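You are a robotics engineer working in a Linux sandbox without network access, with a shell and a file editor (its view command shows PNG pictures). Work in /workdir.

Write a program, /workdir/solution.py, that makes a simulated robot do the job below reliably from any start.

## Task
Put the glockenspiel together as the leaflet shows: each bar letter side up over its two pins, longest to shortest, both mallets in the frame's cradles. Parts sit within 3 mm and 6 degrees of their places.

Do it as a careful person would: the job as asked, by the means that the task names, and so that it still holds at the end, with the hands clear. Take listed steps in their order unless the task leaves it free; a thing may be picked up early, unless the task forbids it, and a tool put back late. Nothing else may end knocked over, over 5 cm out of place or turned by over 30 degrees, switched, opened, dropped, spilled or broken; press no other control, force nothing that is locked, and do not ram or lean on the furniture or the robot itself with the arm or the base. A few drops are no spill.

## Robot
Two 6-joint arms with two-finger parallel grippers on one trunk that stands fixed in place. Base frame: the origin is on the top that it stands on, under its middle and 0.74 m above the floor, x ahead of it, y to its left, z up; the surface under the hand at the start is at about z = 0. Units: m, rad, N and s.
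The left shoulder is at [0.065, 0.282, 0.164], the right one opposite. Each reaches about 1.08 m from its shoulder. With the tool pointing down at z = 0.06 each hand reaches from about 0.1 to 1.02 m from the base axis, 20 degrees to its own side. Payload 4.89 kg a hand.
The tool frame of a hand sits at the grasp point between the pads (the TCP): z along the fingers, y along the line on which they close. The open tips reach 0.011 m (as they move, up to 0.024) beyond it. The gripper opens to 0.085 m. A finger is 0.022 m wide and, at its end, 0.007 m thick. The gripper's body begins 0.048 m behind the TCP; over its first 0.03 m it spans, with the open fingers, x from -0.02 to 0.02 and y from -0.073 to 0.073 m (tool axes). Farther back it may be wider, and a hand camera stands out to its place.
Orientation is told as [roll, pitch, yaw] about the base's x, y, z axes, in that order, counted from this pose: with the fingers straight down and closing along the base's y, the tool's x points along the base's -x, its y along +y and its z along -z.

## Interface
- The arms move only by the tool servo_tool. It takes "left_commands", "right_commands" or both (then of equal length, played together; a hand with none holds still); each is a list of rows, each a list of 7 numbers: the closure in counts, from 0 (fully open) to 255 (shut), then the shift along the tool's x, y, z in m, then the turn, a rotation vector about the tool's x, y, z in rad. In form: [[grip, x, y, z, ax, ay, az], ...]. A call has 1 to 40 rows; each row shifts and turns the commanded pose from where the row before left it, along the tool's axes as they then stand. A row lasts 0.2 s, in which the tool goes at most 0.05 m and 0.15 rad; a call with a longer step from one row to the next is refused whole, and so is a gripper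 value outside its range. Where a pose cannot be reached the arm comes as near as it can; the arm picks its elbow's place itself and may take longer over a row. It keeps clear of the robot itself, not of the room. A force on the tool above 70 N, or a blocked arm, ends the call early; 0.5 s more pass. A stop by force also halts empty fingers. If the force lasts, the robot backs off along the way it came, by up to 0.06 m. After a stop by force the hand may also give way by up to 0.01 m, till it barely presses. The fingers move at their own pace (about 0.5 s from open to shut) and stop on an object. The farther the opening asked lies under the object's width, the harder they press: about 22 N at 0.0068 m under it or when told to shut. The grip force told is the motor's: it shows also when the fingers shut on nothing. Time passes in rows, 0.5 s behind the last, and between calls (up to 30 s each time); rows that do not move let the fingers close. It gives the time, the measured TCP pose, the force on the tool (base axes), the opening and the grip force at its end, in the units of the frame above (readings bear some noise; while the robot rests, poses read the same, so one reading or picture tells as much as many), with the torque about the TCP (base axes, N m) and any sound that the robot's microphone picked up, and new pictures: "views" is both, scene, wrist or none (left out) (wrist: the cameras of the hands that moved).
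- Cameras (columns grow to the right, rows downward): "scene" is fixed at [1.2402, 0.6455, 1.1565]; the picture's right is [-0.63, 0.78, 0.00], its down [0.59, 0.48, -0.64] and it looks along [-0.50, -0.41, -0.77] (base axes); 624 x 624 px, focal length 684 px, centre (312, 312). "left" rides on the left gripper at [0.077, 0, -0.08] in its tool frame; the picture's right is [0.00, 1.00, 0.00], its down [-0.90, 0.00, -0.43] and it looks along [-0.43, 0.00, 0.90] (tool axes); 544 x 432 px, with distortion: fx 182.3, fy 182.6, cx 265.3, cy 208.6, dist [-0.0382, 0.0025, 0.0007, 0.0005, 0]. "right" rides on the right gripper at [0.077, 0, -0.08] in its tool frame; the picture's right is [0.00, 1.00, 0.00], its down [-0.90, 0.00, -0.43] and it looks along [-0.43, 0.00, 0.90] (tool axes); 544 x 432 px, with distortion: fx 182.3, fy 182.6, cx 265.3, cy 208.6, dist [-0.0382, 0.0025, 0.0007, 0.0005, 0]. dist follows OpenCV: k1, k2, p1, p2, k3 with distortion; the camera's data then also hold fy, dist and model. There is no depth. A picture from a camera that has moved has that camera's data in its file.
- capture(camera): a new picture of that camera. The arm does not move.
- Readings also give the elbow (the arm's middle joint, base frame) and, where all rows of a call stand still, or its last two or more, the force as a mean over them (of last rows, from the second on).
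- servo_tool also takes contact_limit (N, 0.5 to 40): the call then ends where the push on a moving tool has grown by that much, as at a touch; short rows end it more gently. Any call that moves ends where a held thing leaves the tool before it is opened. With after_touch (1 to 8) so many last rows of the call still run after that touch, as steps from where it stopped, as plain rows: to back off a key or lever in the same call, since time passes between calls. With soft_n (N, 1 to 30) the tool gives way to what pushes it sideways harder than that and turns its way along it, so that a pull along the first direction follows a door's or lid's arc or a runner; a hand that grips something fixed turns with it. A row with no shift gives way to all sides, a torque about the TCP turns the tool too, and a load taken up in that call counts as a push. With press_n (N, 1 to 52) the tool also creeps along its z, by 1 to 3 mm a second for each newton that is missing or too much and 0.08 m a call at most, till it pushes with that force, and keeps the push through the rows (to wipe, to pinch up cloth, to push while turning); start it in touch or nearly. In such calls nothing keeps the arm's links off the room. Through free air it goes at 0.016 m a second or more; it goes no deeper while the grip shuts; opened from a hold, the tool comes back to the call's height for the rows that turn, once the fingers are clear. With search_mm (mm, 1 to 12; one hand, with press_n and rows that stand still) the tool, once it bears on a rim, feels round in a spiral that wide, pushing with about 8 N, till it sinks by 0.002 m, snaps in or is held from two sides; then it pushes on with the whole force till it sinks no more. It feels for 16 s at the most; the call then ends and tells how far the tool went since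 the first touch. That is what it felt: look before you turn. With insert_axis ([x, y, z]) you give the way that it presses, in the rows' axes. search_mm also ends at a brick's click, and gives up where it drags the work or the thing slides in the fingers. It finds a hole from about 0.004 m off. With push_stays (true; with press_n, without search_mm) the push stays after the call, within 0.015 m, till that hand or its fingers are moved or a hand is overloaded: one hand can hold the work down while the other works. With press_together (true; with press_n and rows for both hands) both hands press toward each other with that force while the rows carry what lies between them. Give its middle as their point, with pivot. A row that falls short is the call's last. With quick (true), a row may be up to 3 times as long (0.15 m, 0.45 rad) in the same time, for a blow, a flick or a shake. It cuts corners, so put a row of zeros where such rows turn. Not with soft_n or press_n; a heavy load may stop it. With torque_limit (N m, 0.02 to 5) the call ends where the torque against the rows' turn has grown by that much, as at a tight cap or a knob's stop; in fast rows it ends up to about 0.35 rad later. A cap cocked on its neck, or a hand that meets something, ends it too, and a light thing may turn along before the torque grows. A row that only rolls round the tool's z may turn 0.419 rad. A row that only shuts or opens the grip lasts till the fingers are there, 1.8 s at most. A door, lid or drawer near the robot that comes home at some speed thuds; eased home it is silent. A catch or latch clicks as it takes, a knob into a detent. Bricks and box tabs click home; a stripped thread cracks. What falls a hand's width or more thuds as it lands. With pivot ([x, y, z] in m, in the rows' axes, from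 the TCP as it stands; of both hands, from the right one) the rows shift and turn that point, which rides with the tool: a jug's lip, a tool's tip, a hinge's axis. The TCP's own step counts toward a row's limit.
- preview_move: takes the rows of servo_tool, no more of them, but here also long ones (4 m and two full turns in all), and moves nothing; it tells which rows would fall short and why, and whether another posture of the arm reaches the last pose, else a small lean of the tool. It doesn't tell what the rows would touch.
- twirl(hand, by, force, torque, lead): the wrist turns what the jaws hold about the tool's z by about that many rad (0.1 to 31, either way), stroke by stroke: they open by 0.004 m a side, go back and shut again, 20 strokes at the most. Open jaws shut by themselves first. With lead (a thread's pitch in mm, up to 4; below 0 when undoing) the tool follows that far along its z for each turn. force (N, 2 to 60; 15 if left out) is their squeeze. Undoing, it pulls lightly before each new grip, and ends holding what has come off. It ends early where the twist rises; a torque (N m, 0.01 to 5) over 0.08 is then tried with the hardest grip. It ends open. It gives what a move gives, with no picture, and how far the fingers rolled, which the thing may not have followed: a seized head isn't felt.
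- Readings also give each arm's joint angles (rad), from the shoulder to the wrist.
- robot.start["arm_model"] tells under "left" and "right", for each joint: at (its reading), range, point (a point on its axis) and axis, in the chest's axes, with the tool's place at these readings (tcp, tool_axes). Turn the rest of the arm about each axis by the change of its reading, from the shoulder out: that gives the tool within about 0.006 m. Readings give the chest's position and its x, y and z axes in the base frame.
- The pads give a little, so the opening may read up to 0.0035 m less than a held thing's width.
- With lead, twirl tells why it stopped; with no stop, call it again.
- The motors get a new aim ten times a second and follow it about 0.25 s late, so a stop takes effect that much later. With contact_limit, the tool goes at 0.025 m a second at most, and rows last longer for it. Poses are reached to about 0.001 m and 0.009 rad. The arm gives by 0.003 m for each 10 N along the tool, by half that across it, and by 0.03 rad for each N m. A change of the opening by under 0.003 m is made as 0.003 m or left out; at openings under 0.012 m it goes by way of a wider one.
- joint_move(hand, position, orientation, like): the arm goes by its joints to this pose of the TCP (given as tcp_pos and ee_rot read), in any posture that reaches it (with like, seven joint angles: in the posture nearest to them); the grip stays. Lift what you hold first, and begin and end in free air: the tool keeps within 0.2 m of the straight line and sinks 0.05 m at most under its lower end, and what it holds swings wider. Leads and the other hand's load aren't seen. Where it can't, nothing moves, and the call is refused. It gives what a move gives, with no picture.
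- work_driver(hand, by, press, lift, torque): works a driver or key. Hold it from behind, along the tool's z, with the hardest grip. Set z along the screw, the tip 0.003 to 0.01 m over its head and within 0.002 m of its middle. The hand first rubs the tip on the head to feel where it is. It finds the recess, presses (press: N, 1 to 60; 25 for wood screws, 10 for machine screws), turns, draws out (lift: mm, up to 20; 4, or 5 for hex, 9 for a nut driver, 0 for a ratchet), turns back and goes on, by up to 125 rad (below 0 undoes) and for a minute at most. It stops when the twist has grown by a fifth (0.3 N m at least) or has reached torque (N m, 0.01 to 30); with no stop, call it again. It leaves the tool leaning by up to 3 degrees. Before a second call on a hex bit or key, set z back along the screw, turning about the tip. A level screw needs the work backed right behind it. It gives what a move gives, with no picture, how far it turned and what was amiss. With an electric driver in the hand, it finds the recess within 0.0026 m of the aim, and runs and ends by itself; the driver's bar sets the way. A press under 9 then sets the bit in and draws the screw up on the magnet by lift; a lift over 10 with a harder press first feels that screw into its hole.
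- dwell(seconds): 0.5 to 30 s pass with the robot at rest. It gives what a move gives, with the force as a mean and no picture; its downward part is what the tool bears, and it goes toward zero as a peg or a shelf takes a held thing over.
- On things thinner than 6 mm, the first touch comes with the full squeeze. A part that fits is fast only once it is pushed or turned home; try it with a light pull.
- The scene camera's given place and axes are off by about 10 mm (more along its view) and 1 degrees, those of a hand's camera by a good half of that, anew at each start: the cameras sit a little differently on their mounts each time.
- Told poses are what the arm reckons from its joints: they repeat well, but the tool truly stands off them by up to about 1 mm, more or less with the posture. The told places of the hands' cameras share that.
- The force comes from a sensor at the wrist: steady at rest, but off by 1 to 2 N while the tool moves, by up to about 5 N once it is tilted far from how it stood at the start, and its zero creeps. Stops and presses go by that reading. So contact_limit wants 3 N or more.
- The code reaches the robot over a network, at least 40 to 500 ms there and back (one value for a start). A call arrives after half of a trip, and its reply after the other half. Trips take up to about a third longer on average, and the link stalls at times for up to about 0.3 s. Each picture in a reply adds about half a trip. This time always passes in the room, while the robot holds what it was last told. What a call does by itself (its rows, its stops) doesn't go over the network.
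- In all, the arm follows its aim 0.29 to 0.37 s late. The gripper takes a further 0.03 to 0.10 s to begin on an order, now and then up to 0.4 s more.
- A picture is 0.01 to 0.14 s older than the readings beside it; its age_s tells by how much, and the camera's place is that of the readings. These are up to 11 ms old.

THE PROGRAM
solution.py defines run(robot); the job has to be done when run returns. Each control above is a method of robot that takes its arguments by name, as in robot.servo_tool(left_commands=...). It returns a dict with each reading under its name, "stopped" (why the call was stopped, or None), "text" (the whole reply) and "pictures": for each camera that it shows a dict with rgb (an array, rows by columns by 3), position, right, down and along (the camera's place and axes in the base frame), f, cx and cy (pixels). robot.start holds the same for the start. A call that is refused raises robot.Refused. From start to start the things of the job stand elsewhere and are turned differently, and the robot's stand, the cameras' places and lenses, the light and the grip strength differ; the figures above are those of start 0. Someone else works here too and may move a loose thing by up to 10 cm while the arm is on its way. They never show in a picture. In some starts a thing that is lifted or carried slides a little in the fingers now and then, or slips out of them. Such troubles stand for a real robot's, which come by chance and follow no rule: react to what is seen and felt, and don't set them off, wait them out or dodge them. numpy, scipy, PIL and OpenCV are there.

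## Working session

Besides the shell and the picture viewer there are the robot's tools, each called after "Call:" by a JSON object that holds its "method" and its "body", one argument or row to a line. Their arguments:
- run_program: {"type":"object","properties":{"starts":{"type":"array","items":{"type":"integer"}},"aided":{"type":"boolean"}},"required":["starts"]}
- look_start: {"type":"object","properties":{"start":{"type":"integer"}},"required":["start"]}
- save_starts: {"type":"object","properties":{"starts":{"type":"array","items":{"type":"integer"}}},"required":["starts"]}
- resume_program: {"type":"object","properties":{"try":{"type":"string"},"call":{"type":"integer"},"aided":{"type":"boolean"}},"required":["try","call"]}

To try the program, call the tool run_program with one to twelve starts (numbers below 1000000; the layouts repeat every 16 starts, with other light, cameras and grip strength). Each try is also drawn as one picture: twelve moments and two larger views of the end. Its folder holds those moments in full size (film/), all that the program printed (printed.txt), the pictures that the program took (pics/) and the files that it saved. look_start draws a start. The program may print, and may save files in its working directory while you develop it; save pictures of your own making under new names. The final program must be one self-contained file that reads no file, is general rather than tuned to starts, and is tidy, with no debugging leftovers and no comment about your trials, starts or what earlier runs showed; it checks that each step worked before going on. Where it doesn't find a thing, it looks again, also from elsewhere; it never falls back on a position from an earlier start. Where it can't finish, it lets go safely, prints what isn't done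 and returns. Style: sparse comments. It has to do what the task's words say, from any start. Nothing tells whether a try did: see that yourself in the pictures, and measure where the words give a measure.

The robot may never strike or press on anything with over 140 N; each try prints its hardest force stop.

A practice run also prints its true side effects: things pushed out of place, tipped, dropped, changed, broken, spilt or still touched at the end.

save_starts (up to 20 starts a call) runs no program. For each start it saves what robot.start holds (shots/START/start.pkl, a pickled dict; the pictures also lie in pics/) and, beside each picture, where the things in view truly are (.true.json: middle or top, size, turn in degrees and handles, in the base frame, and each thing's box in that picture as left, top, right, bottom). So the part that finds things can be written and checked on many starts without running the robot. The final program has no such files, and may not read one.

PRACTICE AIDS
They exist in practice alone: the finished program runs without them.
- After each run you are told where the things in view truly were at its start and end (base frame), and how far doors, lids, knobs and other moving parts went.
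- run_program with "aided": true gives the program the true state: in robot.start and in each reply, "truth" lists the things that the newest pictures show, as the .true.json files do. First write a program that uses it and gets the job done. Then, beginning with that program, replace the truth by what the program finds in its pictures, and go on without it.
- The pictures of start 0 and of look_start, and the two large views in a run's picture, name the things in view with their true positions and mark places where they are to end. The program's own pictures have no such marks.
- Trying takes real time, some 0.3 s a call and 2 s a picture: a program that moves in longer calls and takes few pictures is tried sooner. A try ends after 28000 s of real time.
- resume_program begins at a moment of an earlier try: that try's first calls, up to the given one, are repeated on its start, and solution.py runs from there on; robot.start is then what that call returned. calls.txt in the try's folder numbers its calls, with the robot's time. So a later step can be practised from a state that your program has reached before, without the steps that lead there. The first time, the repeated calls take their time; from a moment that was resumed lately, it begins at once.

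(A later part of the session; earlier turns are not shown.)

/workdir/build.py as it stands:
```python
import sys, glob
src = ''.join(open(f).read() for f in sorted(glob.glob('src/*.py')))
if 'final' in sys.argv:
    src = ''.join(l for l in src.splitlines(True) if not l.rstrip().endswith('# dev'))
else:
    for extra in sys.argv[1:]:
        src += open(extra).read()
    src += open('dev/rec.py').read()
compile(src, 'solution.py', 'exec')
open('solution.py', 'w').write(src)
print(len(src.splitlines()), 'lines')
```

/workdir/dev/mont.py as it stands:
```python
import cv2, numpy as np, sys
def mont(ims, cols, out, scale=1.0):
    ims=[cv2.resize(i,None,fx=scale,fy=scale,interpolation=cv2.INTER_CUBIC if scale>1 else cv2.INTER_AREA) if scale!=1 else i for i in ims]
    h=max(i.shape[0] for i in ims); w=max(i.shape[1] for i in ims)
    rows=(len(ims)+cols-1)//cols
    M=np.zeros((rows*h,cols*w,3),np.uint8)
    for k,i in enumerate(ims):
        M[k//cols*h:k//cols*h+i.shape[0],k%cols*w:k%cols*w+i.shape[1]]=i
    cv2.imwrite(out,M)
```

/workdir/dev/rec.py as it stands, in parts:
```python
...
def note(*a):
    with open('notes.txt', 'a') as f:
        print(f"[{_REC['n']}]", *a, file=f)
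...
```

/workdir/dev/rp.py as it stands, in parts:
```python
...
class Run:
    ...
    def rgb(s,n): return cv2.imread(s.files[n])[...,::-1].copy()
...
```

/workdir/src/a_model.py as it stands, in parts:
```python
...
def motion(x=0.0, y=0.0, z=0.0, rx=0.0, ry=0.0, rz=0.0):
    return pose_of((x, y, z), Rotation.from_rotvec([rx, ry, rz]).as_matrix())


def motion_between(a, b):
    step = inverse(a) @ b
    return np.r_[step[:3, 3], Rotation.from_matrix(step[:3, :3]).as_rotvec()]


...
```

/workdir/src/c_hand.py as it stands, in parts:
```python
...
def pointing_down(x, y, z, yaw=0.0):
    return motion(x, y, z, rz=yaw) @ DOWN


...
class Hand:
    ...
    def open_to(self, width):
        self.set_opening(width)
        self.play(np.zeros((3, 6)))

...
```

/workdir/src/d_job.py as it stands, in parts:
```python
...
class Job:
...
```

```bash
cd /workdir; cat src/c_hand.py; cat src/d_job.py
```

```text
# ---------------------------------------------------------------- the hands

DOWN = pose_of(axes=np.diag([-1.0, 1.0, -1.0]))
CRUISE_Z, FULL_OPENING = 0.11, 0.0852


def pointing_down(x, y, z, yaw=0.0):
    return motion(x, y, z, rz=yaw) @ DOWN


def yaw_of(tool):
    return heading(tool @ DOWN)


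def raised(pose, height):
    return motion(z=max(height - pose[2, 3], 0)) @ pose


def told_camera(picture):
    axes = Rotation.from_matrix(np.column_stack([picture['right'], picture['down'], picture['along']]))
    return pose_of(picture['position'], axes.as_matrix())


class Hand:
    def __init__(self, robot, side):
        self.robot, self.side, self.sign = robot, side, 1 if side == 'left' else -1
        self.read(robot.start)
        self.aim, self.grip = self.tool, 0
        self.told_mount = self.mount = inverse(self.tool) @ told_camera(robot.start['pictures'][side])

    def read(self, reply):
        axes = Rotation.from_euler('xyz', reply[f'{self.side}_ee_rot']).as_matrix()
        self.tool = pose_of(reply[f'{self.side}_tcp_pos'], axes) @ DOWN
        self.opening = reply[f'{self.side}_gripper_width']

    def play(self, steps, **options):
        rows = [[self.grip, *map(float, step)] for step in steps]
        reply = self.robot.servo_tool(**{f'{self.side}_commands': rows}, views='none', **options)
        self.read(reply)
        return reply['stopped'] is None

    def move(self, *poses, pace=0.04, **options):
        """Goes straight from pose to pose and tells whether it got there."""
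        steps = []
        for start, end in zip((self.aim, *poses), poses):
            way = motion_between(start, end)
            count = int(np.ceil(max(np.linalg.norm(way[:3]) / pace, np.linalg.norm(way[3:]) / 0.14) - 1e-3))
            stations = [start @ motion(*way * k / max(count, 1)) for k in range(count + 1)]
            steps += map(motion_between, stations, stations[1:])
        steps.append(np.zeros(6))
        free = all(self.play(steps[k:k + 40], **options) for k in range(0, len(steps), 40))
        off = motion_between(poses[-1], self.tool)
        arrived = free and np.linalg.norm(off[:3]) < 0.003 and np.linalg.norm(off[3:]) < 0.03
        self.aim = poses[-1] @ motion(*0.3 * off) if arrived else self.tool
        return arrived

    def set_opening(self, width):
        """Takes effect with the next move."""
        self.grip = int(np.clip(round((FULL_OPENING - width) / FULL_OPENING * 255), 0, 255))

    def open_to(self, width):
        self.set_opening(width)
        self.play(np.zeros((3, 6)))

    def holds(self, part):
        return self.grip == 255 and abs(self.opening - part.width) < 0.0035

    def look(self):
        picture = self.robot.capture(camera=self.side)['pictures'][self.side]
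        axes = (told_camera(picture) @ inverse(self.told_mount))[:3, :3]
        return View(picture, pose_of(self.tool[:3, 3], axes), self.mount, self.opening)


def solve_mount(mount, sightings):
    """The camera's true place on the hand, from bars on their board that were fitted in several views."""
    bars = list({bar: None for _, bar, _ in sightings})
    views = list({view: None for view, _, _ in sightings})
    seen = [view.project(carry(pose, bar.holes)) for view, bar, pose in sightings]
    first = {bar: motion(*pose[:2, 3], BOARD_BAR_Z, rz=heading(pose)) for _, bar, pose in reversed(sightings)}

    def poses(x):
        return {bar: first[bar] @ motion(*step[:3], rz=step[3]) for bar, step in zip(bars, x[6:].reshape(-1, 4))}

    def errors(x):
        for view in views:
            view.remount(mount @ motion(*x[:6]))
        pose = poses(x)
        gaps = [view.project(carry(pose[bar], bar.holes)) - pixels for (view, bar, _), pixels in zip(sightings, seen)]
        return np.r_[np.ravel(gaps), x[:6] / 0.1, x[8::4] / 0.002]

    rough = least_squares(errors, np.zeros(6 + 4 * len(bars)), loss='soft_l1', f_scale=0.5, x_scale=0.001)
    fine = least_squares(errors, rough.x, loss='cauchy', f_scale=0.3, x_scale=0.001)
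    error = np.median(np.abs(errors(fine.x)[:4 * len(sightings)]))
    note('mount', np.round(fine.x[:6] * 1000, 1), len(sightings), round(error, 3), np.round(fine.x[8::4] * 1000, 1))  # dev
    return mount @ motion(*fine.x[:6]), error


# ---------------------------------------------------------------- the job

FAR_SLACK = (0.01, 0.01, 0.01, 0.02, 0.03, 0.1)
NEAR_SLACK = (0.005, 0.005, 0.002, 0.02, 0.03, 0.05)
HELD_SLACK = (0.005, 0.002, 0.002, 0.005, 0.1, 0.02)
LOOKOUTS = [(0.46, 0.33, 0.25, 0), (0.50, 0.05, 0.25, 0), (0.48, 0.45, 0.2, 1.57), (0.55, 0.15, 0.2, -1.57),
            (0.35, 0.55, 0.25, 0)]


class Unfinished(Exception):
    pass


def apart(a, b):
    return np.linalg.norm(a[:3, 3] - b[:3, 3])


def turned_like(pose, other):
    """A bar's pose, end for end if that brings it nearer to the other's heading."""
    return pose if pose[:3, 0] @ other[:3, 0] >= 0 else pose @ motion(rz=np.pi)


class Job:
    def __init__(self, robot):
        self.left, self.right = Hand(robot, 'left'), Hand(robot, 'right')
        self.frame = Frame()
        self.bars = [Bar(slot) for slot in range(len(BAR_LENGTHS))]
        self.parts = self.bars + [Mallet(0), Mallet(1)]
        self.home = set()

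    # ---- getting about

    def hand_for(self, pose):
        for hand in (self.right, self.left):
            if apart(hand.tool, pose) < 0.12:
                return hand
        middle = 0.06 if self.frame.pose is None else self.frame.pose[1, 3] + 0.03
        return self.left if pose[1, 3] > middle else self.right

    def route(self, hand, goal):
        """Up, across in front of the leaflet, and down."""
        start = hand.aim
        if apart(start, goal) < 0.04 and abs(yaw_of(start) - yaw_of(goal)) < 0.3:
            return [goal]
        ends = [raised(start, CRUISE_Z), raised(goal, CRUISE_Z)]
        front = 0.42 if self.frame.pose is None else self.frame.pose[0, 3]
        a, b = (motion(max(front - pose[0, 3], 0)) @ pose for pose in ends)
        middle = pointing_down(*(a[:3, 3] + b[:3, 3]) / 2, (yaw_of(a) + yaw_of(b)) / 2)
        return [ends[0], a, middle, b, ends[1], goal]

    def park(self, hand):
        goal = pointing_down(0.45, 0.56 * hand.sign, 0.2)
        if apart(hand.aim, goal) > 0.02:
            hand.move(raised(hand.aim, 0.14), *self.route(hand, goal)[2:])

    def travel(self, hand, goal):
        other = self.right if hand is self.left else self.left
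        if abs(other.tool[1, 3] - goal[1, 3]) < 0.3 or (other.tool[1, 3] - goal[1, 3]) * other.sign < 0:
            self.park(other)
        return hand.move(*self.route(hand, goal))

    def look_from(self, hand, goal):
        self.travel(hand, goal)
        return hand.look()

    def lookouts(self, near=None):
        if near is not None:
            for yaw in (0, 1.57):
                yield self.hand_for(near), pointing_down(max(near[0, 3], 0.42), near[1, 3], 0.2, yaw)
        for x, y, z, yaw in LOOKOUTS:
            for hand in (self.right, self.left):
                yield hand, pointing_down(x, y * hand.sign, z, yaw)

    # ---- finding things

    @staticmethod
    def candidates(view, part):
        """Poses where the picture seems to show the part, with their credit, the best first."""
        fits = [fit_outline([view], part, guess, FAR_SLACK, (3, 2, 1.5)) for guess in part.guesses(view)[:5]]
        rated = [(part.credit(view, fit), fit.pose) for fit in fits if -0.012 < fit.pose[2, 3] < 0.085]
        return sorted((entry for entry in rated if entry[0] > 0.7), key=lambda entry: -entry[0])

    def bars_in(self, view, bars):
        rated = [(credit, pose, bar) for bar in bars for credit, pose in self.candidates(view, bar)
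                 if abs(pose[2, 3] - BOARD_BAR_Z) < 0.016 and np.linalg.norm((pose[:3, 3] - view.eye)[:2]) < 0.3]
        found = {}
        for credit, pose, bar in sorted(rated, key=lambda entry: -entry[0]):
            if credit > 0.8 and bar not in found and all(apart(pose, other) > 0.025 for other in found.values()):
                found[bar] = turned_like(pose, motion(rz=-np.pi / 2))
        return found

    def calibrate(self, hand):
        """Finds the bars on the hand's side and, from several views of them, how its camera sits."""
        hand.set_opening(FULL_OPENING)
        for x, y, z, yaw in LOOKOUTS:
            view = self.look_from(hand, pointing_down(x, y * hand.sign, z, yaw))
            found = {bar: pose for bar, pose in self.bars_in(view, self.bars).items() if pose[1, 3] * hand.sign > 0.1}
            if len(found) < 3:
                continue
            sightings = [(view, bar, pose) for bar, pose in found.items()]
            x, y, _ = np.median([pose[:3, 3] for pose in found.values()], 0)
            for goal in ((x + 0.06, y, 0.11, 0), (x, y, 0.11, -np.pi / 2), (x, y, 0.11, np.pi / 2)):
                view = self.look_from(hand, pointing_down(*goal))
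                sightings += [(view, bar, pose) for bar, pose in self.bars_in(view, found).items()
                              if apart(pose, found[bar]) < 0.035]
            mount, error = solve_mount(hand.mount, sightings)
            if error < 0.3 and len(sightings) >= 10:
                hand.mount = mount
                for view in {view: None for view, _, _ in sightings}:
                    for bar, pose in self.bars_in(view, self.bars).items():
                        if pose[1, 3] * hand.sign > 0.1 and abs(pose[2, 3] - BOARD_BAR_Z) < 0.005:
                            bar.pose = pose
                return
        raise Unfinished(f'the {hand.side} hand finds no bars to set its camera by')

    def find_frame(self):
        frame = self.frame
        for hand, x, y in ((self.right, 0.5, 0.0), (self.left, 0.5, 0.12), (self.right, 0.55, -0.15),
                           (self.left, 0.55, 0.25)):
            view = self.look_from(hand, pointing_down(x, y, 0.22))
            guesses = match_stencil(view, view.darkness(), frame.stencil, 0.22, np.array([0.44, y, FELT_TOP]), 0.22,
                                    np.radians(np.arange(-30, 31, 2)), 4)
            fits = [fit_outline([view], frame, guess @ motion(z=-FELT_TOP), (0.01, 0.01, 0.002, 0.005, 0.005, 0.05))
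                    for guess in guesses]
            note('frame', [(np.round(f.pose[:3, 3], 4), round(heading(f.pose), 3), f.support) for f in fits])  # dev
            fits = [fit for fit in fits if share(fit, 'cradle') > 0.6 and share(fit, 'felt') > 0.6]
            if fits:
                frame.pose = levelled(max(fits, key=lambda fit: share(fit, *frame.groups)).pose)
                return view
        raise Unfinished('the frame is not to be found')

    def obstacles(self, but):
        return [box for part in self.parts if part is not but and part.pose is not None
                for box in placed(part.pose, part.boxes)]

    def refit_frame(self, view, part, pose):
        """Corrects the frame's pose from a close view in which the part is at pose."""
        hiding = self.obstacles(part) + placed(pose, part.boxes)
        fit = fit_outline([view], self.frame, self.frame.pose, (0.003, 0.003, 0.0004, 0.001, 0.002, 0.01),
                          hiding=hiding)
        note('  refit', np.round(motion_between(self.frame.pose, fit.pose) * 1000, 1), fit.support)  # dev
        if share(fit, 'pin') < 0.4:
            return False
        self.frame.pose = motion(*fit.pose[:2, 3], rz=heading(fit.pose))
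        return True

    def examine(self, part):
        """Hovers over the part's supposed place and measures it; gives the hand if it is there."""
        hand = self.hand_for(part.pose)
        hand.set_opening(part.width + 0.014)
        for _ in range(3):
            hover = raised(levelled(part.pose) @ part.grasp, part.pose[2, 3] + 0.062)
            views = [] if part in self.bars else [self.look_from(hand, hover @ motion(0, 0.05, -0.02))]
            view = self.look_from(hand, hover)
            fit = fit_outline(views + [view], part, part.pose, NEAR_SLACK if part in self.bars else (.01,.01,.01,.001,.005,.05), (6, 4, 3, 2, 1.5, 1.5))
            credit = part.credit(view, fit)
            note('  examine', part.name, round(credit, 2), np.round(motion_between(part.pose, fit.pose) * 1000, 1), fit.support)  # dev
            if credit > 0.8:
                part.pose = fit.pose
                return hand, view
            others = self.candidates(view, part)
            if not others:
                break
            part.pose = turned_like(others[0][1], part.pose) if part in self.bars else others[0][1]
        return None, None

    def locate(self, part):
        last = part.pose
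        if last is not None:
            hand, view = self.examine(part)
            if hand:
                return hand, view
        for hand, lookout in self.lookouts(last):
            view = self.look_from(hand, lookout)
            taken = [other.pose for other in self.parts if other is not part and other in self.home]
            poses = [pose for _, pose in self.candidates(view, part) if all(apart(pose, t) > 0.015 for t in taken)]
            note('  search', part.name, [np.round(p[:3, 3], 3) for p in poses])  # dev
            for pose in poses[:2]:
                part.pose = pose if part not in self.bars else turned_like(pose, motion(rz=-np.pi / 2) if last is None else last)
                hand, view = self.examine(part)
                if hand:
                    return hand, view
        part.pose = None
        return None, None

    def is_home(self, part):
        off = motion_between(self.frame.pose @ part.seat, part.pose)
        note('  home?', np.round(off * 1000, 1))  # dev
        return np.linalg.norm(off[:2]) < 0.0025 and abs(off[2]) < 0.003 and np.linalg.norm(off[4:]) < 0.04

    # ---- handling

    def pick(self, hand, part):
        """Gives the part's pose in the hand."""
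        grasp = levelled(part.pose) @ part.grasp
        hand.move(motion(z=0.025) @ grasp, pace=0.02)
        if not hand.move(grasp, pace=0.004, contact_limit=5):
            note('  blocked', hand.tool[2, 3] - grasp[2, 3])  # dev
            hand.move(motion(z=0.03) @ hand.aim)
            return None
        hand.open_to(0)
        held = inverse(hand.tool) @ part.pose
        if not hand.holds(part):
            hand.open_to(part.width + 0.014)
            hand.move(motion(z=0.03) @ hand.aim)
            return None
        return held

    def place(self, hand, part, held):
        seat = self.frame.pose @ part.seat
        hand.move(motion(z=0.02) @ hand.aim, pace=0.01)
        self.travel(hand, motion(z=part.approach) @ seat @ inverse(held))
        for _ in range(4):
            part.pose = levelled(hand.tool @ held)
            if not hand.holds(part):
                note('  LOST', hand.opening, hand.tool[:3, 3])  # dev
                hand.look()  # dev
                part.pose[2, 3] = 0.03
                return
            view = hand.look()
            fit = fit_outline([view], part, view.tool @ held, HELD_SLACK, (8, 6, 4, 3, 2, 1.5, 1.5))
            if part.credit(view, fit) < 0.85:
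                fit = max((fit_outline([view], part, view.tool @ held @ motion(x=x, z=z, ry=p), HELD_SLACK, (4, 3, 2, 1.5)) for x in (-.005, 0, .005) for z in (0, -.004, -.008) for p in (-.15, 0, .15)), key=lambda f: part.credit(view, f))
            note('  held', round(part.credit(view, fit), 2), np.round(motion_between(view.tool @ held, fit.pose) * 1000, 1), fit.support)  # dev
            held = inverse(view.tool) @ fit.pose
            self.refit_frame(view, part, fit.pose)
            seat = self.frame.pose @ part.seat
            above = motion(z=part.approach) @ seat @ inverse(held)
            shift = apart(above, view.tool)
            hand.move(above, pace=0.01)
            if shift > 0.003:
                continue
            goal = motion(z=part.release) @ seat @ inverse(held)
            if part in self.bars[1:]:
                goal = raised(goal, FELT_TOP + BAR_HEIGHT - 0.001 + tip_reach(BAR_WIDTH))
            if hand.move(goal, pace=0.003, contact_limit=4):
                break
            gap = (hand.tool @ held)[2, 3] - seat[2, 3]
            note('  touch', round(gap * 1000, 1))  # dev
            if gap < 0.012:
                hand.move(motion(z=0.001) @ hand.aim)
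                break
            hand.move(above, pace=0.01)
        hand.set_opening(part.width + (0.0035 if part in self.bars else 0.006))
        hand.move(hand.aim @ motion(y=0.001 if part in self.bars else 0))
        hand.move(motion(z=0.02) @ hand.aim, pace=0.01)
        part.pose = seat

    def install(self, part):
        note(part.name)  # dev
        for _ in range(4):
            hand, view = self.locate(part)
            if hand is None:
                return
            if self.is_home(part):
                self.home.add(part)
                return
            held = self.pick(hand, part)
            if held is not None:
                self.place(hand, part, held)

    def do(self):
        self.calibrate(self.right)
        self.calibrate(self.left)
        view = self.find_frame()
        for mallet in self.parts[-2:]:
            poses = [pose for _, pose in self.candidates(view, mallet)[:3]]
            if poses:
                mallet.pose = max(poses, key=lambda pose: pose[:3, 0] @ (self.frame.pose @ mallet.seat)[:3, 0])
        for part in self.parts:
            self.install(part)


def run(robot):
    job = Job(robot)
    try:
        job.do()
    except (Unfinished, robot.Refused) as reason:
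        print(f'Stopped: {reason}')
    for hand in (job.right, job.left):
        job.park(hand)
    missing = [part.name for part in job.parts if part not in job.home]
    print(f"Not in place: {', '.join(missing)}." if missing else 'The glockenspiel is together.')
```

```bash
cd /workdir; cat dev/rec.py dev/rp.py dev/ev.py dev/t6.py dev/x1.py; ls runs/009_start8 | head -20; ls runs/009_start8/film | head -20; ls shots | head -30
```

```text
# ---- development recorder
import pickle as _pk, time as _time, traceback as _tb
np.set_printoptions(suppress=True, linewidth=200)
_REC = {'looks': [], 'calls': [], 'n': 0}
def note(*a):
    with open('notes.txt', 'a') as f:
        print(f"[{_REC['n']}]", *a, file=f)
_look = Hand.look
def _rec_look(self):
    v = _look(self)
    _REC['looks'].append(dict(n=_REC['n'], side=self.side, pic=_REC['pic'], tool=v.tool, mount=self.mount, opening=self.opening))
    return v
Hand.look = _rec_look
class _Robot:
    def __init__(self, robot):
        self._r, self.start, self.Refused = robot, robot.start, robot.Refused
    def __getattr__(self, name):
        def call(**kw):
            r = getattr(self._r, name)(**kw)
            _REC['n'] += 1
            if name == 'capture':
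                _REC['pic'] = {k: v for k, v in r['pictures'][kw['camera']].items() if k != 'rgb'}
            _REC['calls'].append(dict(n=_REC['n'], name=name, kw=kw, r={k: v for k, v in r.items() if k != 'pictures'}))
            if r.get('stopped'):
                note('   STOP', r['stopped'])
            for line in r['text'].splitlines():
                if any(w in line.lower() for w in ('sound', 'heard', 'thud')):
                    note('   TEXT', line)
            return r
        return call
_run = run
def run(robot):
    t0 = _time.process_time()
    try:
        _run(_Robot(robot))
    except Exception:
        print(_tb.format_exc())
    print('cpu', round(_time.process_time() - t0, 1))
    _pk.dump(_REC, open('log.pkl', 'wb'))
import sys,pickle,json,time,glob,os; sys.path.insert(0,'dev')
def note(*a): print(*a)
exec(''.join(open(f).read() for f in sorted(glob.glob('src/*.py'))))
from mont import mont
np.set_printoptions(suppress=True, linewidth=200)
class Run:
    def __init__(s,k):
        s.dir=glob.glob('runs/%03d_start%s'%(int(str(k).split(':')[0]),(str(k).split(':')+['*'])[1]))[0]; s.rec=pickle.load(open(s.dir+'/log.pkl','rb'))
        s.looks={l['n']:l for l in s.rec['looks']}; s.calls={c['n']:c for c in s.rec['calls']}
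        s.files=dict(zip(s.looks,sorted((f for f in glob.glob(s.dir+'/pics/*.png') if '/000_' not in f),key=lambda f:int(os.path.basename(f).split('_')[0]))))
    def rgb(s,n): return cv2.imread(s.files[n])[...,::-1].copy()
    def view(s,n,mount=None):
        l=s.looks[n]; return View(dict(l['pic'],rgb=s.rgb(n)),l['tool'],l['mount'] if mount is None else mount,l['opening'])
def draw(v,items=(),k=3,crop=None,gamma=1.0):
    im=cv2.resize((255*(np.clip(v.rgb[...,::-1],0,255)/255)**gamma).astype(np.uint8),None,fx=k,fy=k,interpolation=cv2.INTER_CUBIC)
    P=lambda p:tuple(int(round(x)) for x in (p+0.5)*k-0.5)
    for thing,pose,*hid in items:
        e=find_edges(v,thing,pose,1.5,*hid); m=misfit(e,pose)
        for p,q,f,d in zip(v.project(carry(pose,e.points)),e.pixels,e.found,m):
            cv2.circle(im,P(p),1,(0,255,0) if f and abs(d)<0.8 else (255,0,255),-1)
    if crop: im=im[crop[1]*k:crop[3]*k,crop[0]*k:crop[2]*k]
    return im
"""Events of a run, from the logged truth: where a part was seen to change place."""
import sys; sys.path.insert(0,'dev')
from rp import *
for k in sys.argv[1:]:
    R=Run(k); print('==',R.dir); last={}
    for n,c in R.calls.items():
        r=c['r']
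        if r.get('stopped') and 'left the tool' in r['stopped']:
            h=[k for k in c['kw'] if k.endswith('commands')][0].split('_')[0]
            print(n,'LOST',h,r['stopped'][:18],'of',len(c['kw'][h+'_commands']),r[h+'_tcp_pos'],round(r[h+'_ee_rot'][2],2),'t',r['time_s'])
        if c['name']!='capture': continue
        for t in r.get('truth',[]):
            if 'mallet' in t['name']:
                seen=last.setdefault('m',[]); p=np.array(t['centre'])
                if all(np.linalg.norm(p-q)>0.004 for q in seen):
                    seen.append(p)
                    if len(seen)>2 and abs(p[2]-0.032)>0.0015 and abs(p[2]-0.058)>0.0015: print('  ',n,'mallet',t['centre'],t['yaw'],t['foot_top_z'])
                continue
                continue
            p=np.array(t['centre']); nm=t['name'].replace(' tone bar','')
            if nm in last and np.linalg.norm(p-last[nm])>0.003:
                usual=abs(p[2]-0.048)<0.0015 and t['tilt']<2 or (abs(p[2]-0.0735)<0.002 and t['tilt']<2)
                if not usual: print('  ',n,nm,last[nm],'->',p,'yaw',t['yaw'],'tilt',t['tilt'],t['foot_top_z'])
            last[nm]=p
import sys; sys.path.insert(0,'dev')
from rp import *
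R=Run(sys.argv[1])
for n in range(int(sys.argv[2]),int(sys.argv[3])+1):
    c=R.calls[n]; r=c['r']
    if c['name']=='capture':
        print(n,'capture',[(t['name'],t['centre'],t['yaw'],t['tilt']) for t in r.get('truth',[]) if len(sys.argv)>4 and sys.argv[4] in t['name']]); continue
    h=[k for k in c['kw'] if k.endswith('commands')][0].split('_')[0]
    print(n,h,len(c['kw'][h+'_commands']),'t',r['time_s'],r[h+'_tcp_pos'],r[h+'_ee_rot'],'w',r[h+'_gripper_width'],r[h+'_finger_force'],'F',r[h+'_force'],r[h+'_ft_torque'],r['stopped'],[k for k in r if 'sound' in k])


def run(robot):
    job = Job(robot)
    L, R = job.left, job.right
    def pv(hand, *poses):
        rows = [[hand.grip, *map(float, motion_between(a, b))] for a, b in zip((hand.aim, *poses), poses)]
        return robot.preview_move(**{hand.side + '_commands': rows})
    L.open_to(0.036); R.open_to(0.036)
    first = True
    for hand, x, y, yaw in ((L, 0.283, 0.407, 83), (L, 0.262, 0.449, 96), (R, 0.269, -0.32, 89), (L, 0.25, 0.33, 90)):
        out = []
        for lean in (0, 10, 20, 30, -10, -20, -30):
            g = motion(x, y, 0.012, rz=np.radians(yaw - 180)) @ motion(rx=np.pi) @ motion(ry=np.radians(lean)) @ motion(z=-0.024)
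            r = pv(hand, raised(g, 0.11), g)
            if first or (lean == 20 and x == 0.283):
                note({k: v for k, v in r.items() if k != 'pictures'}); first = False
            out.append((lean, r['text'][-70:] if 'short' in r['text'] else 'ok'))
        note(hand.side, x, y, [o[0] for o in out if o[1] == 'ok'])
    note([(j['range']) for j in robot.start['arm_model']['left']['joints']] if 'joints' in robot.start['arm_model']['left'] else robot.start['arm_model']['left'])
    # handover, empty
    bar = motion(0.56, 0.05, 0.2, rz=np.pi)
    a = bar @ motion(rx=np.pi / 2) @ motion(-0.016, 0, 0.013, rx=np.pi)
    b = bar @ motion(rx=-np.pi / 2) @ motion(0.016, 0, 0.013, rx=np.pi)
    if a[1, 2] > 0: a, b = b, a
    note(np.round(a, 2), np.round(b, 2))
    L.set_opening(0.022)
    note(L.move(pointing_down(0.56, 0.2, 0.22), a), L.tool[:3, 3])
    note(R.move(pointing_down(0.56, -0.2, 0.22), b @ motion(z=-0.06)), R.tool[:3, 3])
    R.look()
    note(R.move(b, pace=0.005, contact_limit=5), R.tool[:3, 3], b[:3, 3])
    R.look(); robot._r.capture(camera='scene')
    note(_REC['calls'][-2]['r']['text'])
calls.txt
film
film.png
log.pkl
notes.txt
pics
printed.txt
solution.py
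00_0s.png
01_33s.png
02_58s.png
03_86s.png
04_105s.png
05_135s.png
06_165s.png
07_205s.png
08_248s.png
09_309s.png
10_365s.png
11_450s.png
0
1
10
11
12
13
14
15
2
3
4
5
6
7
8
9
```

View /workdir/start0/pics/000_scene.png

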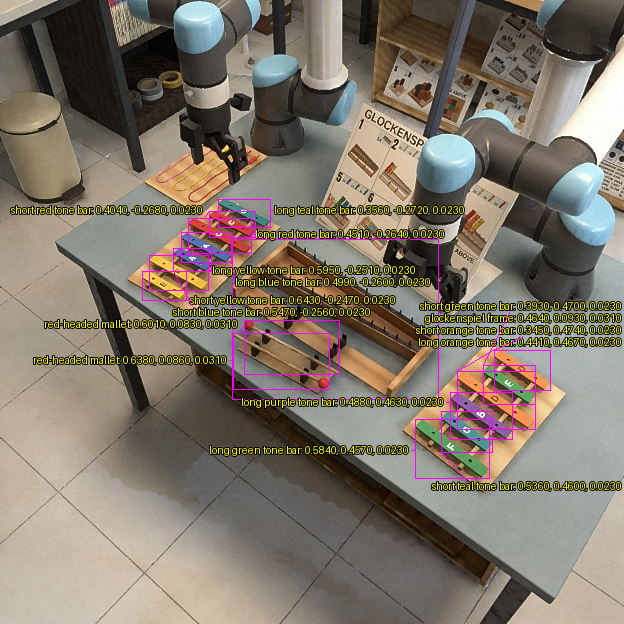

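```bash
cd /workdir; python - <<'E'
import json,glob
for s in range(16):
    d={}
    for f in glob.glob(f'shots/{s}/pics/*.true.json'):
        t=json.load(open(f))
        if isinstance(t,dict): t=t.get('things',t)
        for x in t: d[x['name']+(str(round(x['centre'][0],2)) if 'mallet' in x['name'] else '')]=x
    bars=[x for n,x in d.items() if 'tone bar' in n]
    L=sorted([b for b in bars if b['centre'][1]>0.1],key=lambda b:b['centre'][0]); R=sorted([b for b in bars if b['centre'][1]<0.1],key=lambda b:b['centre'][0])
    f=[x for n,x in d.items() if 'frame' in n][0]
    print(s,len(bars),'frame',f['centre'][:2],f['yaw'],'| L',L[0]['name'][:-9],L[0]['centre'][:2],L[0]['yaw'],L[-1]['centre'][:2],'| R',R[0]['name'][:-9],R[0]['centre'][:2],R[0]['yaw'],R[-1]['centre'][:2], [n for n in d if 'tone' not in n and 'mallet' not in n and 'frame' not in n])
import pickle
st=pickle.load(open('shots/8/start.pkl','rb'))
print(st['arm_model'])
E
cat runs/010_start8/notes.txt | cut -c1-900 | head -12
```

```text
0 13 frame [0.464, 0.093] 90.0 | L short orange [0.345, 0.474] 176.0 [0.584, 0.457] | R long teal [0.356, -0.272] -175.0 [0.643, -0.247] []
1 13 frame [0.448, 0.013] 90.0 | L short orange [0.38, 0.414] 165.0 [0.612, 0.352] | R long teal [0.359, -0.322] -178.0 [0.647, -0.315] []
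2 13 frame [0.449, 0.015] 89.0 | L short orange [0.314, 0.387] 180.0 [0.554, 0.386] | R long teal [0.36, -0.32] -179.0 [0.648, -0.315] []
3 13 frame [0.449, -0.012] 90.0 | L short orange [0.301, 0.36] -176.0 [0.541, 0.376] | R long teal [0.361, -0.364] -174.0 [0.648, -0.336] []
4 13 frame [0.438, 0.115] 91.0 | L short orange [0.338, 0.55] 162.0 [0.567, 0.476] | R long teal [0.344, -0.208] 180.0 [0.632, -0.208] []
5 13 frame [0.444, 0.023] 89.0 | L short orange [0.37, 0.413] 178.0 [0.61, 0.406] | R long teal [0.323, -0.309] -178.0 [0.611, -0.301] []
6 13 frame [0.458, 0.07] 88.0 | L short orange [0.316, 0.503] 162.0 [0.543, 0.427] | R long teal [0.314, -0.266] -178.0 [0.602, -0.258] []
7 13 frame [0.434, 0.126] 96.0 | L short orange [0.341, 0.469] -166.0 [0.574, 0.526] | R long teal [0.33, -0.207] 179.0 [0.618, -0.211] []
8 13 frame [0.458, 0.046] 91.0 | L short orange [0.283, 0.407] 173.0 [0.522, 0.378] | R long teal [0.363, -0.279] 175.0 [0.65, -0.303] []
9 13 frame [0.434, 0.077] 85.0 | L short orange [0.262, 0.449] -174.0 [0.501, 0.473] | R long teal [0.301, -0.267] 179.0 [0.589, -0.271] []
10 13 frame [0.45, -0.025] 95.0 | L short orange [0.378, 0.406] 162.0 [0.606, 0.333] | R long teal [0.319, -0.364] 180.0 [0.607, -0.367] []
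11 13 frame [0.441, 0.036] 94.0 | L short orange [0.392, 0.397] -174.0 [0.631, 0.421] | R long teal [0.269, -0.32] 179.0 [0.557, -0.323] []
12 13 frame [0.464, 0.073] 91.0 | L short orange [0.277, 0.435] -163.0 [0.506, 0.505] | R long teal [0.321, -0.269] 180.0 [0.609, -0.269] []
13 13 frame [0.447, -0.057] 90.0 | L short orange [0.326, 0.3] 179.0 [0.566, 0.296] | R long teal [0.336, -0.399] -180.0 [0.624, -0.399] []
14 13 frame [0.438, -0.034] 88.0 | L short orange [0.372, 0.351] 180.0 [0.612, 0.349] | R long teal [0.32, -0.37] -180.0 [0.608, -0.37] []
15 13 frame [0.445, 0.032] 88.0 | L short orange [0.383, 0.436] 165.0 [0.614, 0.372] | R long teal [0.356, -0.298] 174.0 [0.643, -0.326] []
{'left': {'at': [-0.02513, -0.18518, 0.0, 1.75475, 1.5708, 1.56975, -0.02147], 'range': [[-2.96706, 2.96706], [-1.65806, 1.95477], [0.0, 0.0], [0.03491, 2.86234], [-1.15192, 4.76475], [-2.96706, 2.96706], [-3.05433, 3.05433]], 'point': [[0.06, 0.42, 0.0], [0.0635, 0.282, 0.0], [0.0635, 0.282, 0.0], [-0.0181, 0.411, 0.4178], [0.3738, 0.4209, 0.4182], [0.377, 0.2939, 0.4182], [0.4771, 0.2963, 0.3184]], 'axis': [[0.0, 0.0, -1.0], [-0.0251, 0.9997, 0.0], [0.0, 0.0, 0.0], [-0.0251, 0.9997, 0.0], [0.0251, -0.9997, 0.0], [0.9997, 0.0251, 0.0011], [-0.0012, 0.0009, 1.0]], 'slides': [False, False, False, False, False, False, False], 'tcp': [0.4772, 0.2962, 0.1763], 'tool_axes': [[-1.0, -0.0036, -0.0012], [-0.0036, 1.0, -0.001], [0.0012, -0.0009, -1.0]]}, 'right': {'at': [0.17907, 0.01972, 0.0, 1.69716, 1.71636, 1.5694, 0.17855], 'range': [[-2.96706, 2.96706], [-1.65806, 1.95477], [0.0, 0.0], [0.03491, 2.86234], [-1.15192, 4.76475], [-2.96706, 2.96706], [-3.05433, 3.05433]], 'point': [[0.06, -0.42, 0.0], [0.0354, -0.2842, 0.0], [0.0354, -0.2842, 0.0], [0.067, -0.4116, 0.425], [0.4487, -0.3426,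 0.3679], [0.426, -0.2176, 0.3679], [0.5244, -0.1996, 0.2678]], 'axis': [[0.0, 0.0, 1.0], [-0.1781, 0.984, 0.0], [0.0, 0.0, 0.0], [-0.1781, 0.984, 0.0], [0.1781, -0.984, 0.0], [-0.984, -0.1781, 0.0006], [-0.0008, 0.0013, -1.0]], 'slides': [False, False, False, False, False, False, False], 'tcp': [0.5242, -0.1995, 0.1258], 'tool_axes': [[-1.0, -0.0005, 0.0008], [-0.0005, 1.0, 0.0014], [-0.0008, 0.0013, -1.0]]}}
[3] {'stopped': None, 'text': "left hand would fall short: row 2 (row 2: the arm would meet the robot's body; short by 0.019 m and 0.0 rad; no clear posture reaches the last pose from here; it does with the tool turned by [-0.262, 0.035, 0.0] rad about the base axes)", 'left hand would fall short': "row 2 (row 2: the arm would meet the robot's body; short by 0.019 m and 0.0 rad; no clear posture reaches the last pose from here; it does with the tool turned by [-0.262, 0.035, 0.0] rad about the base axes)", 'truth': [{'name': 'glockenspiel frame', 'centre': [0.458, 0.046, 0.031], 'size': [0.424, 0.192, 0.061], 'yaw': 91.0, 'tilt': 0, 'foot_top_z': [0.0, 0.061]}, {'name': 'long red tone bar', 'centre': [0.459, -0.287, 0.023], 'size': [0.022, 0.173, 0.006], 'yaw': 175.0, 'tilt': 0, 'foot_top_z': [0.02, 0.026]}, {'name': 'long orange tone bar', 'centre': [0.379, 0.395, 0.023], 'size': [0.022
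[5] {'stopped': None, 'text': 'every row is in reach', 'every row is in reach': '', 'truth': [{'name': 'glockenspiel frame', 'centre': [0.458, 0.046, 0.031], 'size': [0.424, 0.192, 0.061], 'yaw': 91.0, 'tilt': 0, 'foot_top_z': [0.0, 0.061]}, {'name': 'long red tone bar', 'centre': [0.459, -0.287, 0.023], 'size': [0.022, 0.173, 0.006], 'yaw': 175.0, 'tilt': 0, 'foot_top_z': [0.02, 0.026]}, {'name': 'long orange tone bar', 'centre': [0.379, 0.395, 0.023], 'size': [0.022, 0.164, 0.006], 'yaw': 173.0, 'tilt': 0, 'foot_top_z': [0.02, 0.026]}, {'name': 'long yellow tone bar', 'centre': [0.602, -0.299, 0.023], 'size': [0.022, 0.154, 0.006], 'yaw': 175.0, 'tilt': 0, 'foot_top_z': [0.02, 0.026]}, {'name': 'long green tone bar', 'centre': [0.522, 0.378, 0.023], 'size': [0.022, 0.15, 0.006], 'yaw': 173.0, 'tilt': 0, 'foot_top_z': [0.02, 0.026]}, {'name': 'long teal tone bar', 'centre': [0.363, -0.2
[9] left 0.283 0.407 [10, 20, 30]
[16] left 0.262 0.449 []
[23] right 0.269 -0.32 [10, 20, 30]
[30] left 0.25 0.33 [-20, -30]
[30] {'at': [-0.02513, -0.18518, 0.0, 1.75475, 1.5708, 1.56975, -0.02147], 'range': [[-2.96706, 2.96706], [-1.65806, 1.95477], [0.0, 0.0], [0.03491, 2.86234], [-1.15192, 4.76475], [-2.96706, 2.96706], [-3.05433, 3.05433]], 'point': [[0.06, 0.42, 0.0], [0.0635, 0.282, 0.0], [0.0635, 0.282, 0.0], [-0.0181, 0.411, 0.4178], [0.3738, 0.4209, 0.4182], [0.377, 0.2939, 0.4182], [0.4771, 0.2963, 0.3184]], 'axis': [[0.0, 0.0, -1.0], [-0.0251, 0.9997, 0.0], [0.0, 0.0, 0.0], [-0.0251, 0.9997, 0.0], [0.0251, -0.9997, 0.0], [0.9997, 0.0251, 0.0011], [-0.0012, 0.0009, 1.0]], 'slides': [False, False, False, False, False, False, False], 'tcp': [0.4772, 0.2962, 0.1763], 'tool_axes': [[-1.0, -0.0036, -0.0012], [-0.0036, 1.0, -0.001], [0.0012, -0.0009, -1.0]]}
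[30] [[-1.    0.   -0.    0.58]
 [ 0.    0.   -1.    0.06]
 [ 0.   -1.   -0.    0.2 ]
 [ 0.    0.    0.    1.  ]] [[-1.    0.    0.    0.54]
 [ 0.    0.    1.    0.04]
```

```bash
cd /workdir; cat > dev/x2.py <<'E'


def run(robot):
    import re
    job = Job(robot)
    L, R = job.left, job.right
    def pv(hand, *poses):
        rows = [[hand.grip, *map(float, motion_between(a, b))] for a, b in zip((hand.aim, *poses), poses)]
        return robot.preview_move(**{hand.side + '_commands': rows})['text']
    L.open_to(0.036); R.open_to(0.036)
    def edge(hand, y, z, yaw, lean=0, roll=0):
        tilt = motion(rx=np.radians(lean)) @ motion(ry=np.radians(roll))
        g = lambda x: motion(x, y, z - 0.024) @ tilt @ motion(z=0.024) @ pointing_down(0, 0, 0, np.radians(yaw))
        t = pv(hand, g(0.42), g(0.20))
        m = re.findall(r'\(row (\d): (.*?); short by ([\d.]+) m', t)
        if not m:
            return 'ok' if 'short' not in t else t[:80]
        return f"{0.2 + float(m[0][2]):.3f}{'b' if 'body' in m[0][1] else '[' + m[0][1][:25] + ']'}{'' if m[0][0] == '2' else '!'}"
    for hand, ys in ((L, (0.30, 0.36, 0.41, 0.45, 0.50, 0.55)), (R, (-0.25, -0.32, -0.37, -0.42))):
        note(hand.side, ys)
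        for z, yaw, lean, roll in ((0.036, -90, 0, 0), (0.036, 90, 0, 0), (0.046, -90, 0, 0), (0.046, 90, 0, 0), (0.085, -90, 0, 0), (0.11, -90, 0, 0), (0.11, 0, 0, 0),
                                   (0.036, -90, 15, 0), (0.036, -90, -15, 0), (0.036, -90, 30, 0), (0.036, -90, -30, 0),
                                   (0.036, 90, 15, 0), (0.036, 90, -15, 0), (0.036, -90, 0, 5), (0.036, -90, 0, 10), (0.036, -90, -15, 5)):
            note(z, yaw, lean, roll, [edge(hand, y, z, yaw, lean, roll) for y in ys])
E
python build.py dev/x2.py
```

```text
921 lines
```

Call:
{"method": "run_program", "body": {
  "starts": [9],
  "aided": true
}}

```text
start 9: the program ran to its end; ended at 34 s after 162 calls; force stops 0; side effects: none; picture: runs/011_start9/film.png
truly, at the start (base frame, m): glockenspiel frame middle [0.434, 0.077, 0.031], turned 85.0 degrees; long red tone bar middle [0.397, -0.268, 0.023], turned 179.0 degrees; long orange tone bar middle [0.358, 0.459, 0.023], turned -174.0 degrees; long yellow tone bar middle [0.541, -0.27, 0.023], turned 179.0 degrees; long green tone bar middle [0.501, 0.473, 0.023], turned -174.0 degrees; long teal tone bar middle [0.301, -0.267, 0.023], turned 179.0 degrees; long blue tone bar middle [0.445, -0.269, 0.023], turned 179.0 degrees; long purple tone bar middle [0.405, 0.464, 0.023], turned -174.0 degrees; short red tone bar middle [0.349, -0.267, 0.023], turned 179.0 degrees; short orange tone bar middle [0.262, 0.449, 0.023], turned -174.0 degrees; short yellow tone bar middle [0.589, -0.271, 0.023], turned 179.0 degrees; short green tone bar middle [0.31, 0.454, 0.023], turned -174.0 degrees; short teal tone bar middle [0.453, 0.468, 0.023], turned -174.0 degrees; short blue tone bar middle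 [0.493, -0.27, 0.023], turned 179.0 degrees; red-headed mallet middle [0.651, 0.086, 0.031], turned 85.0 degrees; red-headed mallet middle [0.614, 0.089, 0.031], turned -95.0 degrees
truly, at the end (base frame, m): glockenspiel frame middle [0.434, 0.077, 0.031], turned 85.0 degrees; long red tone bar middle [0.397, -0.268, 0.023], turned 179.0 degrees; long orange tone bar middle [0.358, 0.459, 0.023], turned -174.0 degrees; long yellow tone bar middle [0.541, -0.27, 0.023], turned 179.0 degrees; long green tone bar middle [0.501, 0.473, 0.023], turned -174.0 degrees; long teal tone bar middle [0.301, -0.267, 0.023], turned 179.0 degrees; long blue tone bar middle [0.445, -0.269, 0.023], turned 179.0 degrees; long purple tone bar middle [0.405, 0.464, 0.023], turned -174.0 degrees; short red tone bar middle [0.349, -0.267, 0.023], turned 179.0 degrees; short orange tone bar middle [0.262, 0.449, 0.023], turned -174.0 degrees; short yellow tone bar middle [0.589, -0.271, 0.023], turned 179.0 degrees; short green tone bar middle [0.31, 0.454, 0.023], turned -174.0 degrees; short teal tone bar middle [0.453, 0.468, 0.023], turned -174.0 degrees; short blue tone bar middle [0.493, -0.27, 0.023], turned 179.0 degrees; red-headed mallet middle [0.651, 0.086, 0.031], turned 85.0 degrees; red-headed mallet middle [0.614, 0.089, 0.031], turned -95.0 degrees
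cpu 0.2
```

```bash
cd /workdir; cut -c1-200 runs/011_start9/notes.txt
```

```text
[2] left (0.3, 0.36, 0.41, 0.45, 0.5, 0.55)
[8] 0.036 -90 0 0 ['0.272b', '0.295b', '0.303b', '0.300b', '0.290b', '0.265b']
[14] 0.036 90 0 0 ['0.272b', '0.295b', '0.303b', '0.300b', '0.290b', '0.265b']
[20] 0.046 -90 0 0 ['0.259b', '0.285b', '0.292b', '0.291b', '0.278b', '0.254b']
[26] 0.046 90 0 0 ['0.259b', '0.285b', '0.292b', '0.291b', '0.278b', '0.254b']
[32] 0.085 -90 0 0 ['0.229b', '0.255b', '0.254b', '0.252b', '0.241b', '0.207[joint 6 at its end (1 is ]']
[38] 0.11 -90 0 0 ['0.226b', '0.254b', '0.252b', '0.248b', '0.239b', '0.204[joint 6 at its end (1 is ]']
[44] 0.11 0 0 0 ['0.240b', '0.263b', '0.252b', '0.254b', '0.245b', '0.218b']
[50] 0.036 -90 15 0 ['0.212b', '0.276b', '0.302b', '0.313b', '0.317b', '0.310b']
[56] 0.036 -90 -15 0 ['0.295b', '0.295b', '0.283b', '0.263b', '0.226b', '0.210[joint 6 at its end (1 is ]']
[62] 0.036 -90 30 0 ['ok', '0.229b', '0.283b', '0.306b', '0.324b', '0.332b']
[68] 0.036 -90 -30 0 ['0.299b', '0.276b', '0.263b', '0.246b', '0.212[joint 6 at its end (1 is ]', '0.217[joint 6 at its end (1 is ]']
[74] 0.036 90 15 0 ['0.212b', '0.276b', '0.302b', '0.313b', '0.317b', '0.310b']
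[80] 0.036 90 -15 0 ['0.295b', '0.295b', '0.283b', '0.270b', '0.258b', '0.219b']
[86] 0.036 -90 0 5 ['0.239b', '0.265b', '0.273b', '0.272b', '0.261b', '0.239b']
[92] 0.036 -90 0 10 ['0.208b', '0.236b', '0.245b', '0.245b', '0.236b', '0.215b']
[98] 0.036 -90 -15 5 ['0.265b', '0.265b', '0.254b', '0.237b', '0.204b', 'ok']
[98] right (-0.25, -0.32, -0.37, -0.42)
[102] 0.036 -90 0 0 ['0.233b', '0.281b', '0.298b', '0.303b']
[106] 0.036 90 0 0 ['0.233b', '0.281b', '0.298b', '0.303b']
[110] 0.046 -90 0 0 ['0.219b', '0.270b', '0.288b', '0.294b']
[114] 0.046 90 0 0 ['0.219b', '0.270b', '0.288b', '0.294b']
[118] 0.085 -90 0 0 ['ok', '0.241b', '0.256b', '0.255b']
[122] 0.11 -90 0 0 ['ok', '0.240b', '0.255b', '0.251b']
[126] 0.11 0 0 0 ['ok', '0.252b', '0.263b', '0.251b']
[130] 0.036 -90 15 0 ['0.285b', '0.296b', '0.294b', '0.278b']
[134] 0.036 -90 -15 0 ['ok', '0.240b', '0.283b', '0.306b']
[138] 0.036 -90 30 0 ['0.307b', '0.294b', '0.273b', '0.273b']
[142] 0.036 -90 -30 0 ['ok', 'ok', '0.243b', '0.289b']
[146] 0.036 90 15 0 ['0.285b', '0.296b', '0.294b', '0.278b']
[150] 0.036 90 -15 0 ['ok', '0.240b', '0.283b', '0.306b']
[154] 0.036 -90 0 5 ['ok', '0.250b', '0.268b', '0.273b']
[158] 0.036 -90 0 10 ['ok', '0.219b', '0.239b', '0.245b']
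[162] 0.036 -90 -15 5 ['ok', '0.204b', '0.251b', '0.278b']
```

```bash
cd /workdir; grep -n -A14 "inner mallet$" runs/009_start13/notes.txt | cut -c1-190 | head -40; python - <<'E'
import sys; sys.path.insert(0,'dev')
from rp import *
R=Run('9:13'); print(list(R.looks)[-16:])
E
```

```text
95:[210] inner mallet
96-[214]   examine inner mallet 0.65 [ -2.9  -0.4 -11.   -0.   -0.5  -0.8] {'head': (13, 26), 'shaft': (84, 130)}
97-[218]   examine inner mallet 0.95 [-0.   0.5  0.5 -0.  -0.3 -3.8] {'head': (26, 26), 'shaft': (64, 127)}
98-[218]   home? [ 34.5 101.2  -1.6   0.5  -8.3 102.4]
99-[224]   held 0.89 [  0.    0.3   0.3  -0.  -16.7   0.1] {'head': (11, 13), 'shaft': (12, 20)}
100-[224]   refit [-0.2 -0.4  0.3 -0.1  0.1  2.7] {'felt': (12, 26), 'pin': (48, 53), 'cradle': (75, 89)}
101-[232]   examine inner mallet 0.97 [ 0.1 -0.1  0.2  0.  -0.5  3.2] {'head': (25, 26), 'shaft': (80, 127)}
102-[232]   home? [ 0.1 -0.1  0.2  0.  -0.5  3.2]
103-[232] outer mallet
104-[236]   examine outer mallet 0.52 [-1.8 -1.1  9.6  0.   0.9 -4.4] {'head': (8, 26), 'shaft': (77, 123)}
105-[240]   examine outer mallet 0.96 [-0.3 -0.1  1.3  0.   0.3  3.4] {'head': (26, 26), 'shaft': (66, 126)}
106-[240]   home? [ -30.7 -107.5   -0.5    0.3   -6.3   99.5]
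107-[246]   held 1.0 [-0.2  0.4 -0.1  0.  -5.8 -3.7] {'head': (13, 13), 'shaft': (12, 20)}
108-[246]   refit [ 0.2  0.4  0.3  0.2  0.3 -0.9] {'felt': (18, 23), 'pin': (64, 68), 'cradle': (64, 80)}
109-[248]    STOP stopped in row 10 (right hand): the force on the tool changed by as much as was asked; the commanded pose now lies on the row's line, as far along as the tool got
[204, 210, 212, 214, 216, 218, 224, 230, 232, 234, 236, 238, 240, 246, 253, 255]
```

```bash
cd /workdir; python - <<'E'
import sys; sys.path.insert(0,'dev')
from rp import *
R=Run('9:13'); print(list(R.looks)[:10])
ims=[R.rgb(n)[...,::-1] for n in (list(R.looks)[8],216,218,224)]
mont(ims,2,'v/a.png',1.5)
E
```

```text
[2, 4, 6, 8, 10, 12, 14, 16, 18, 20]
```

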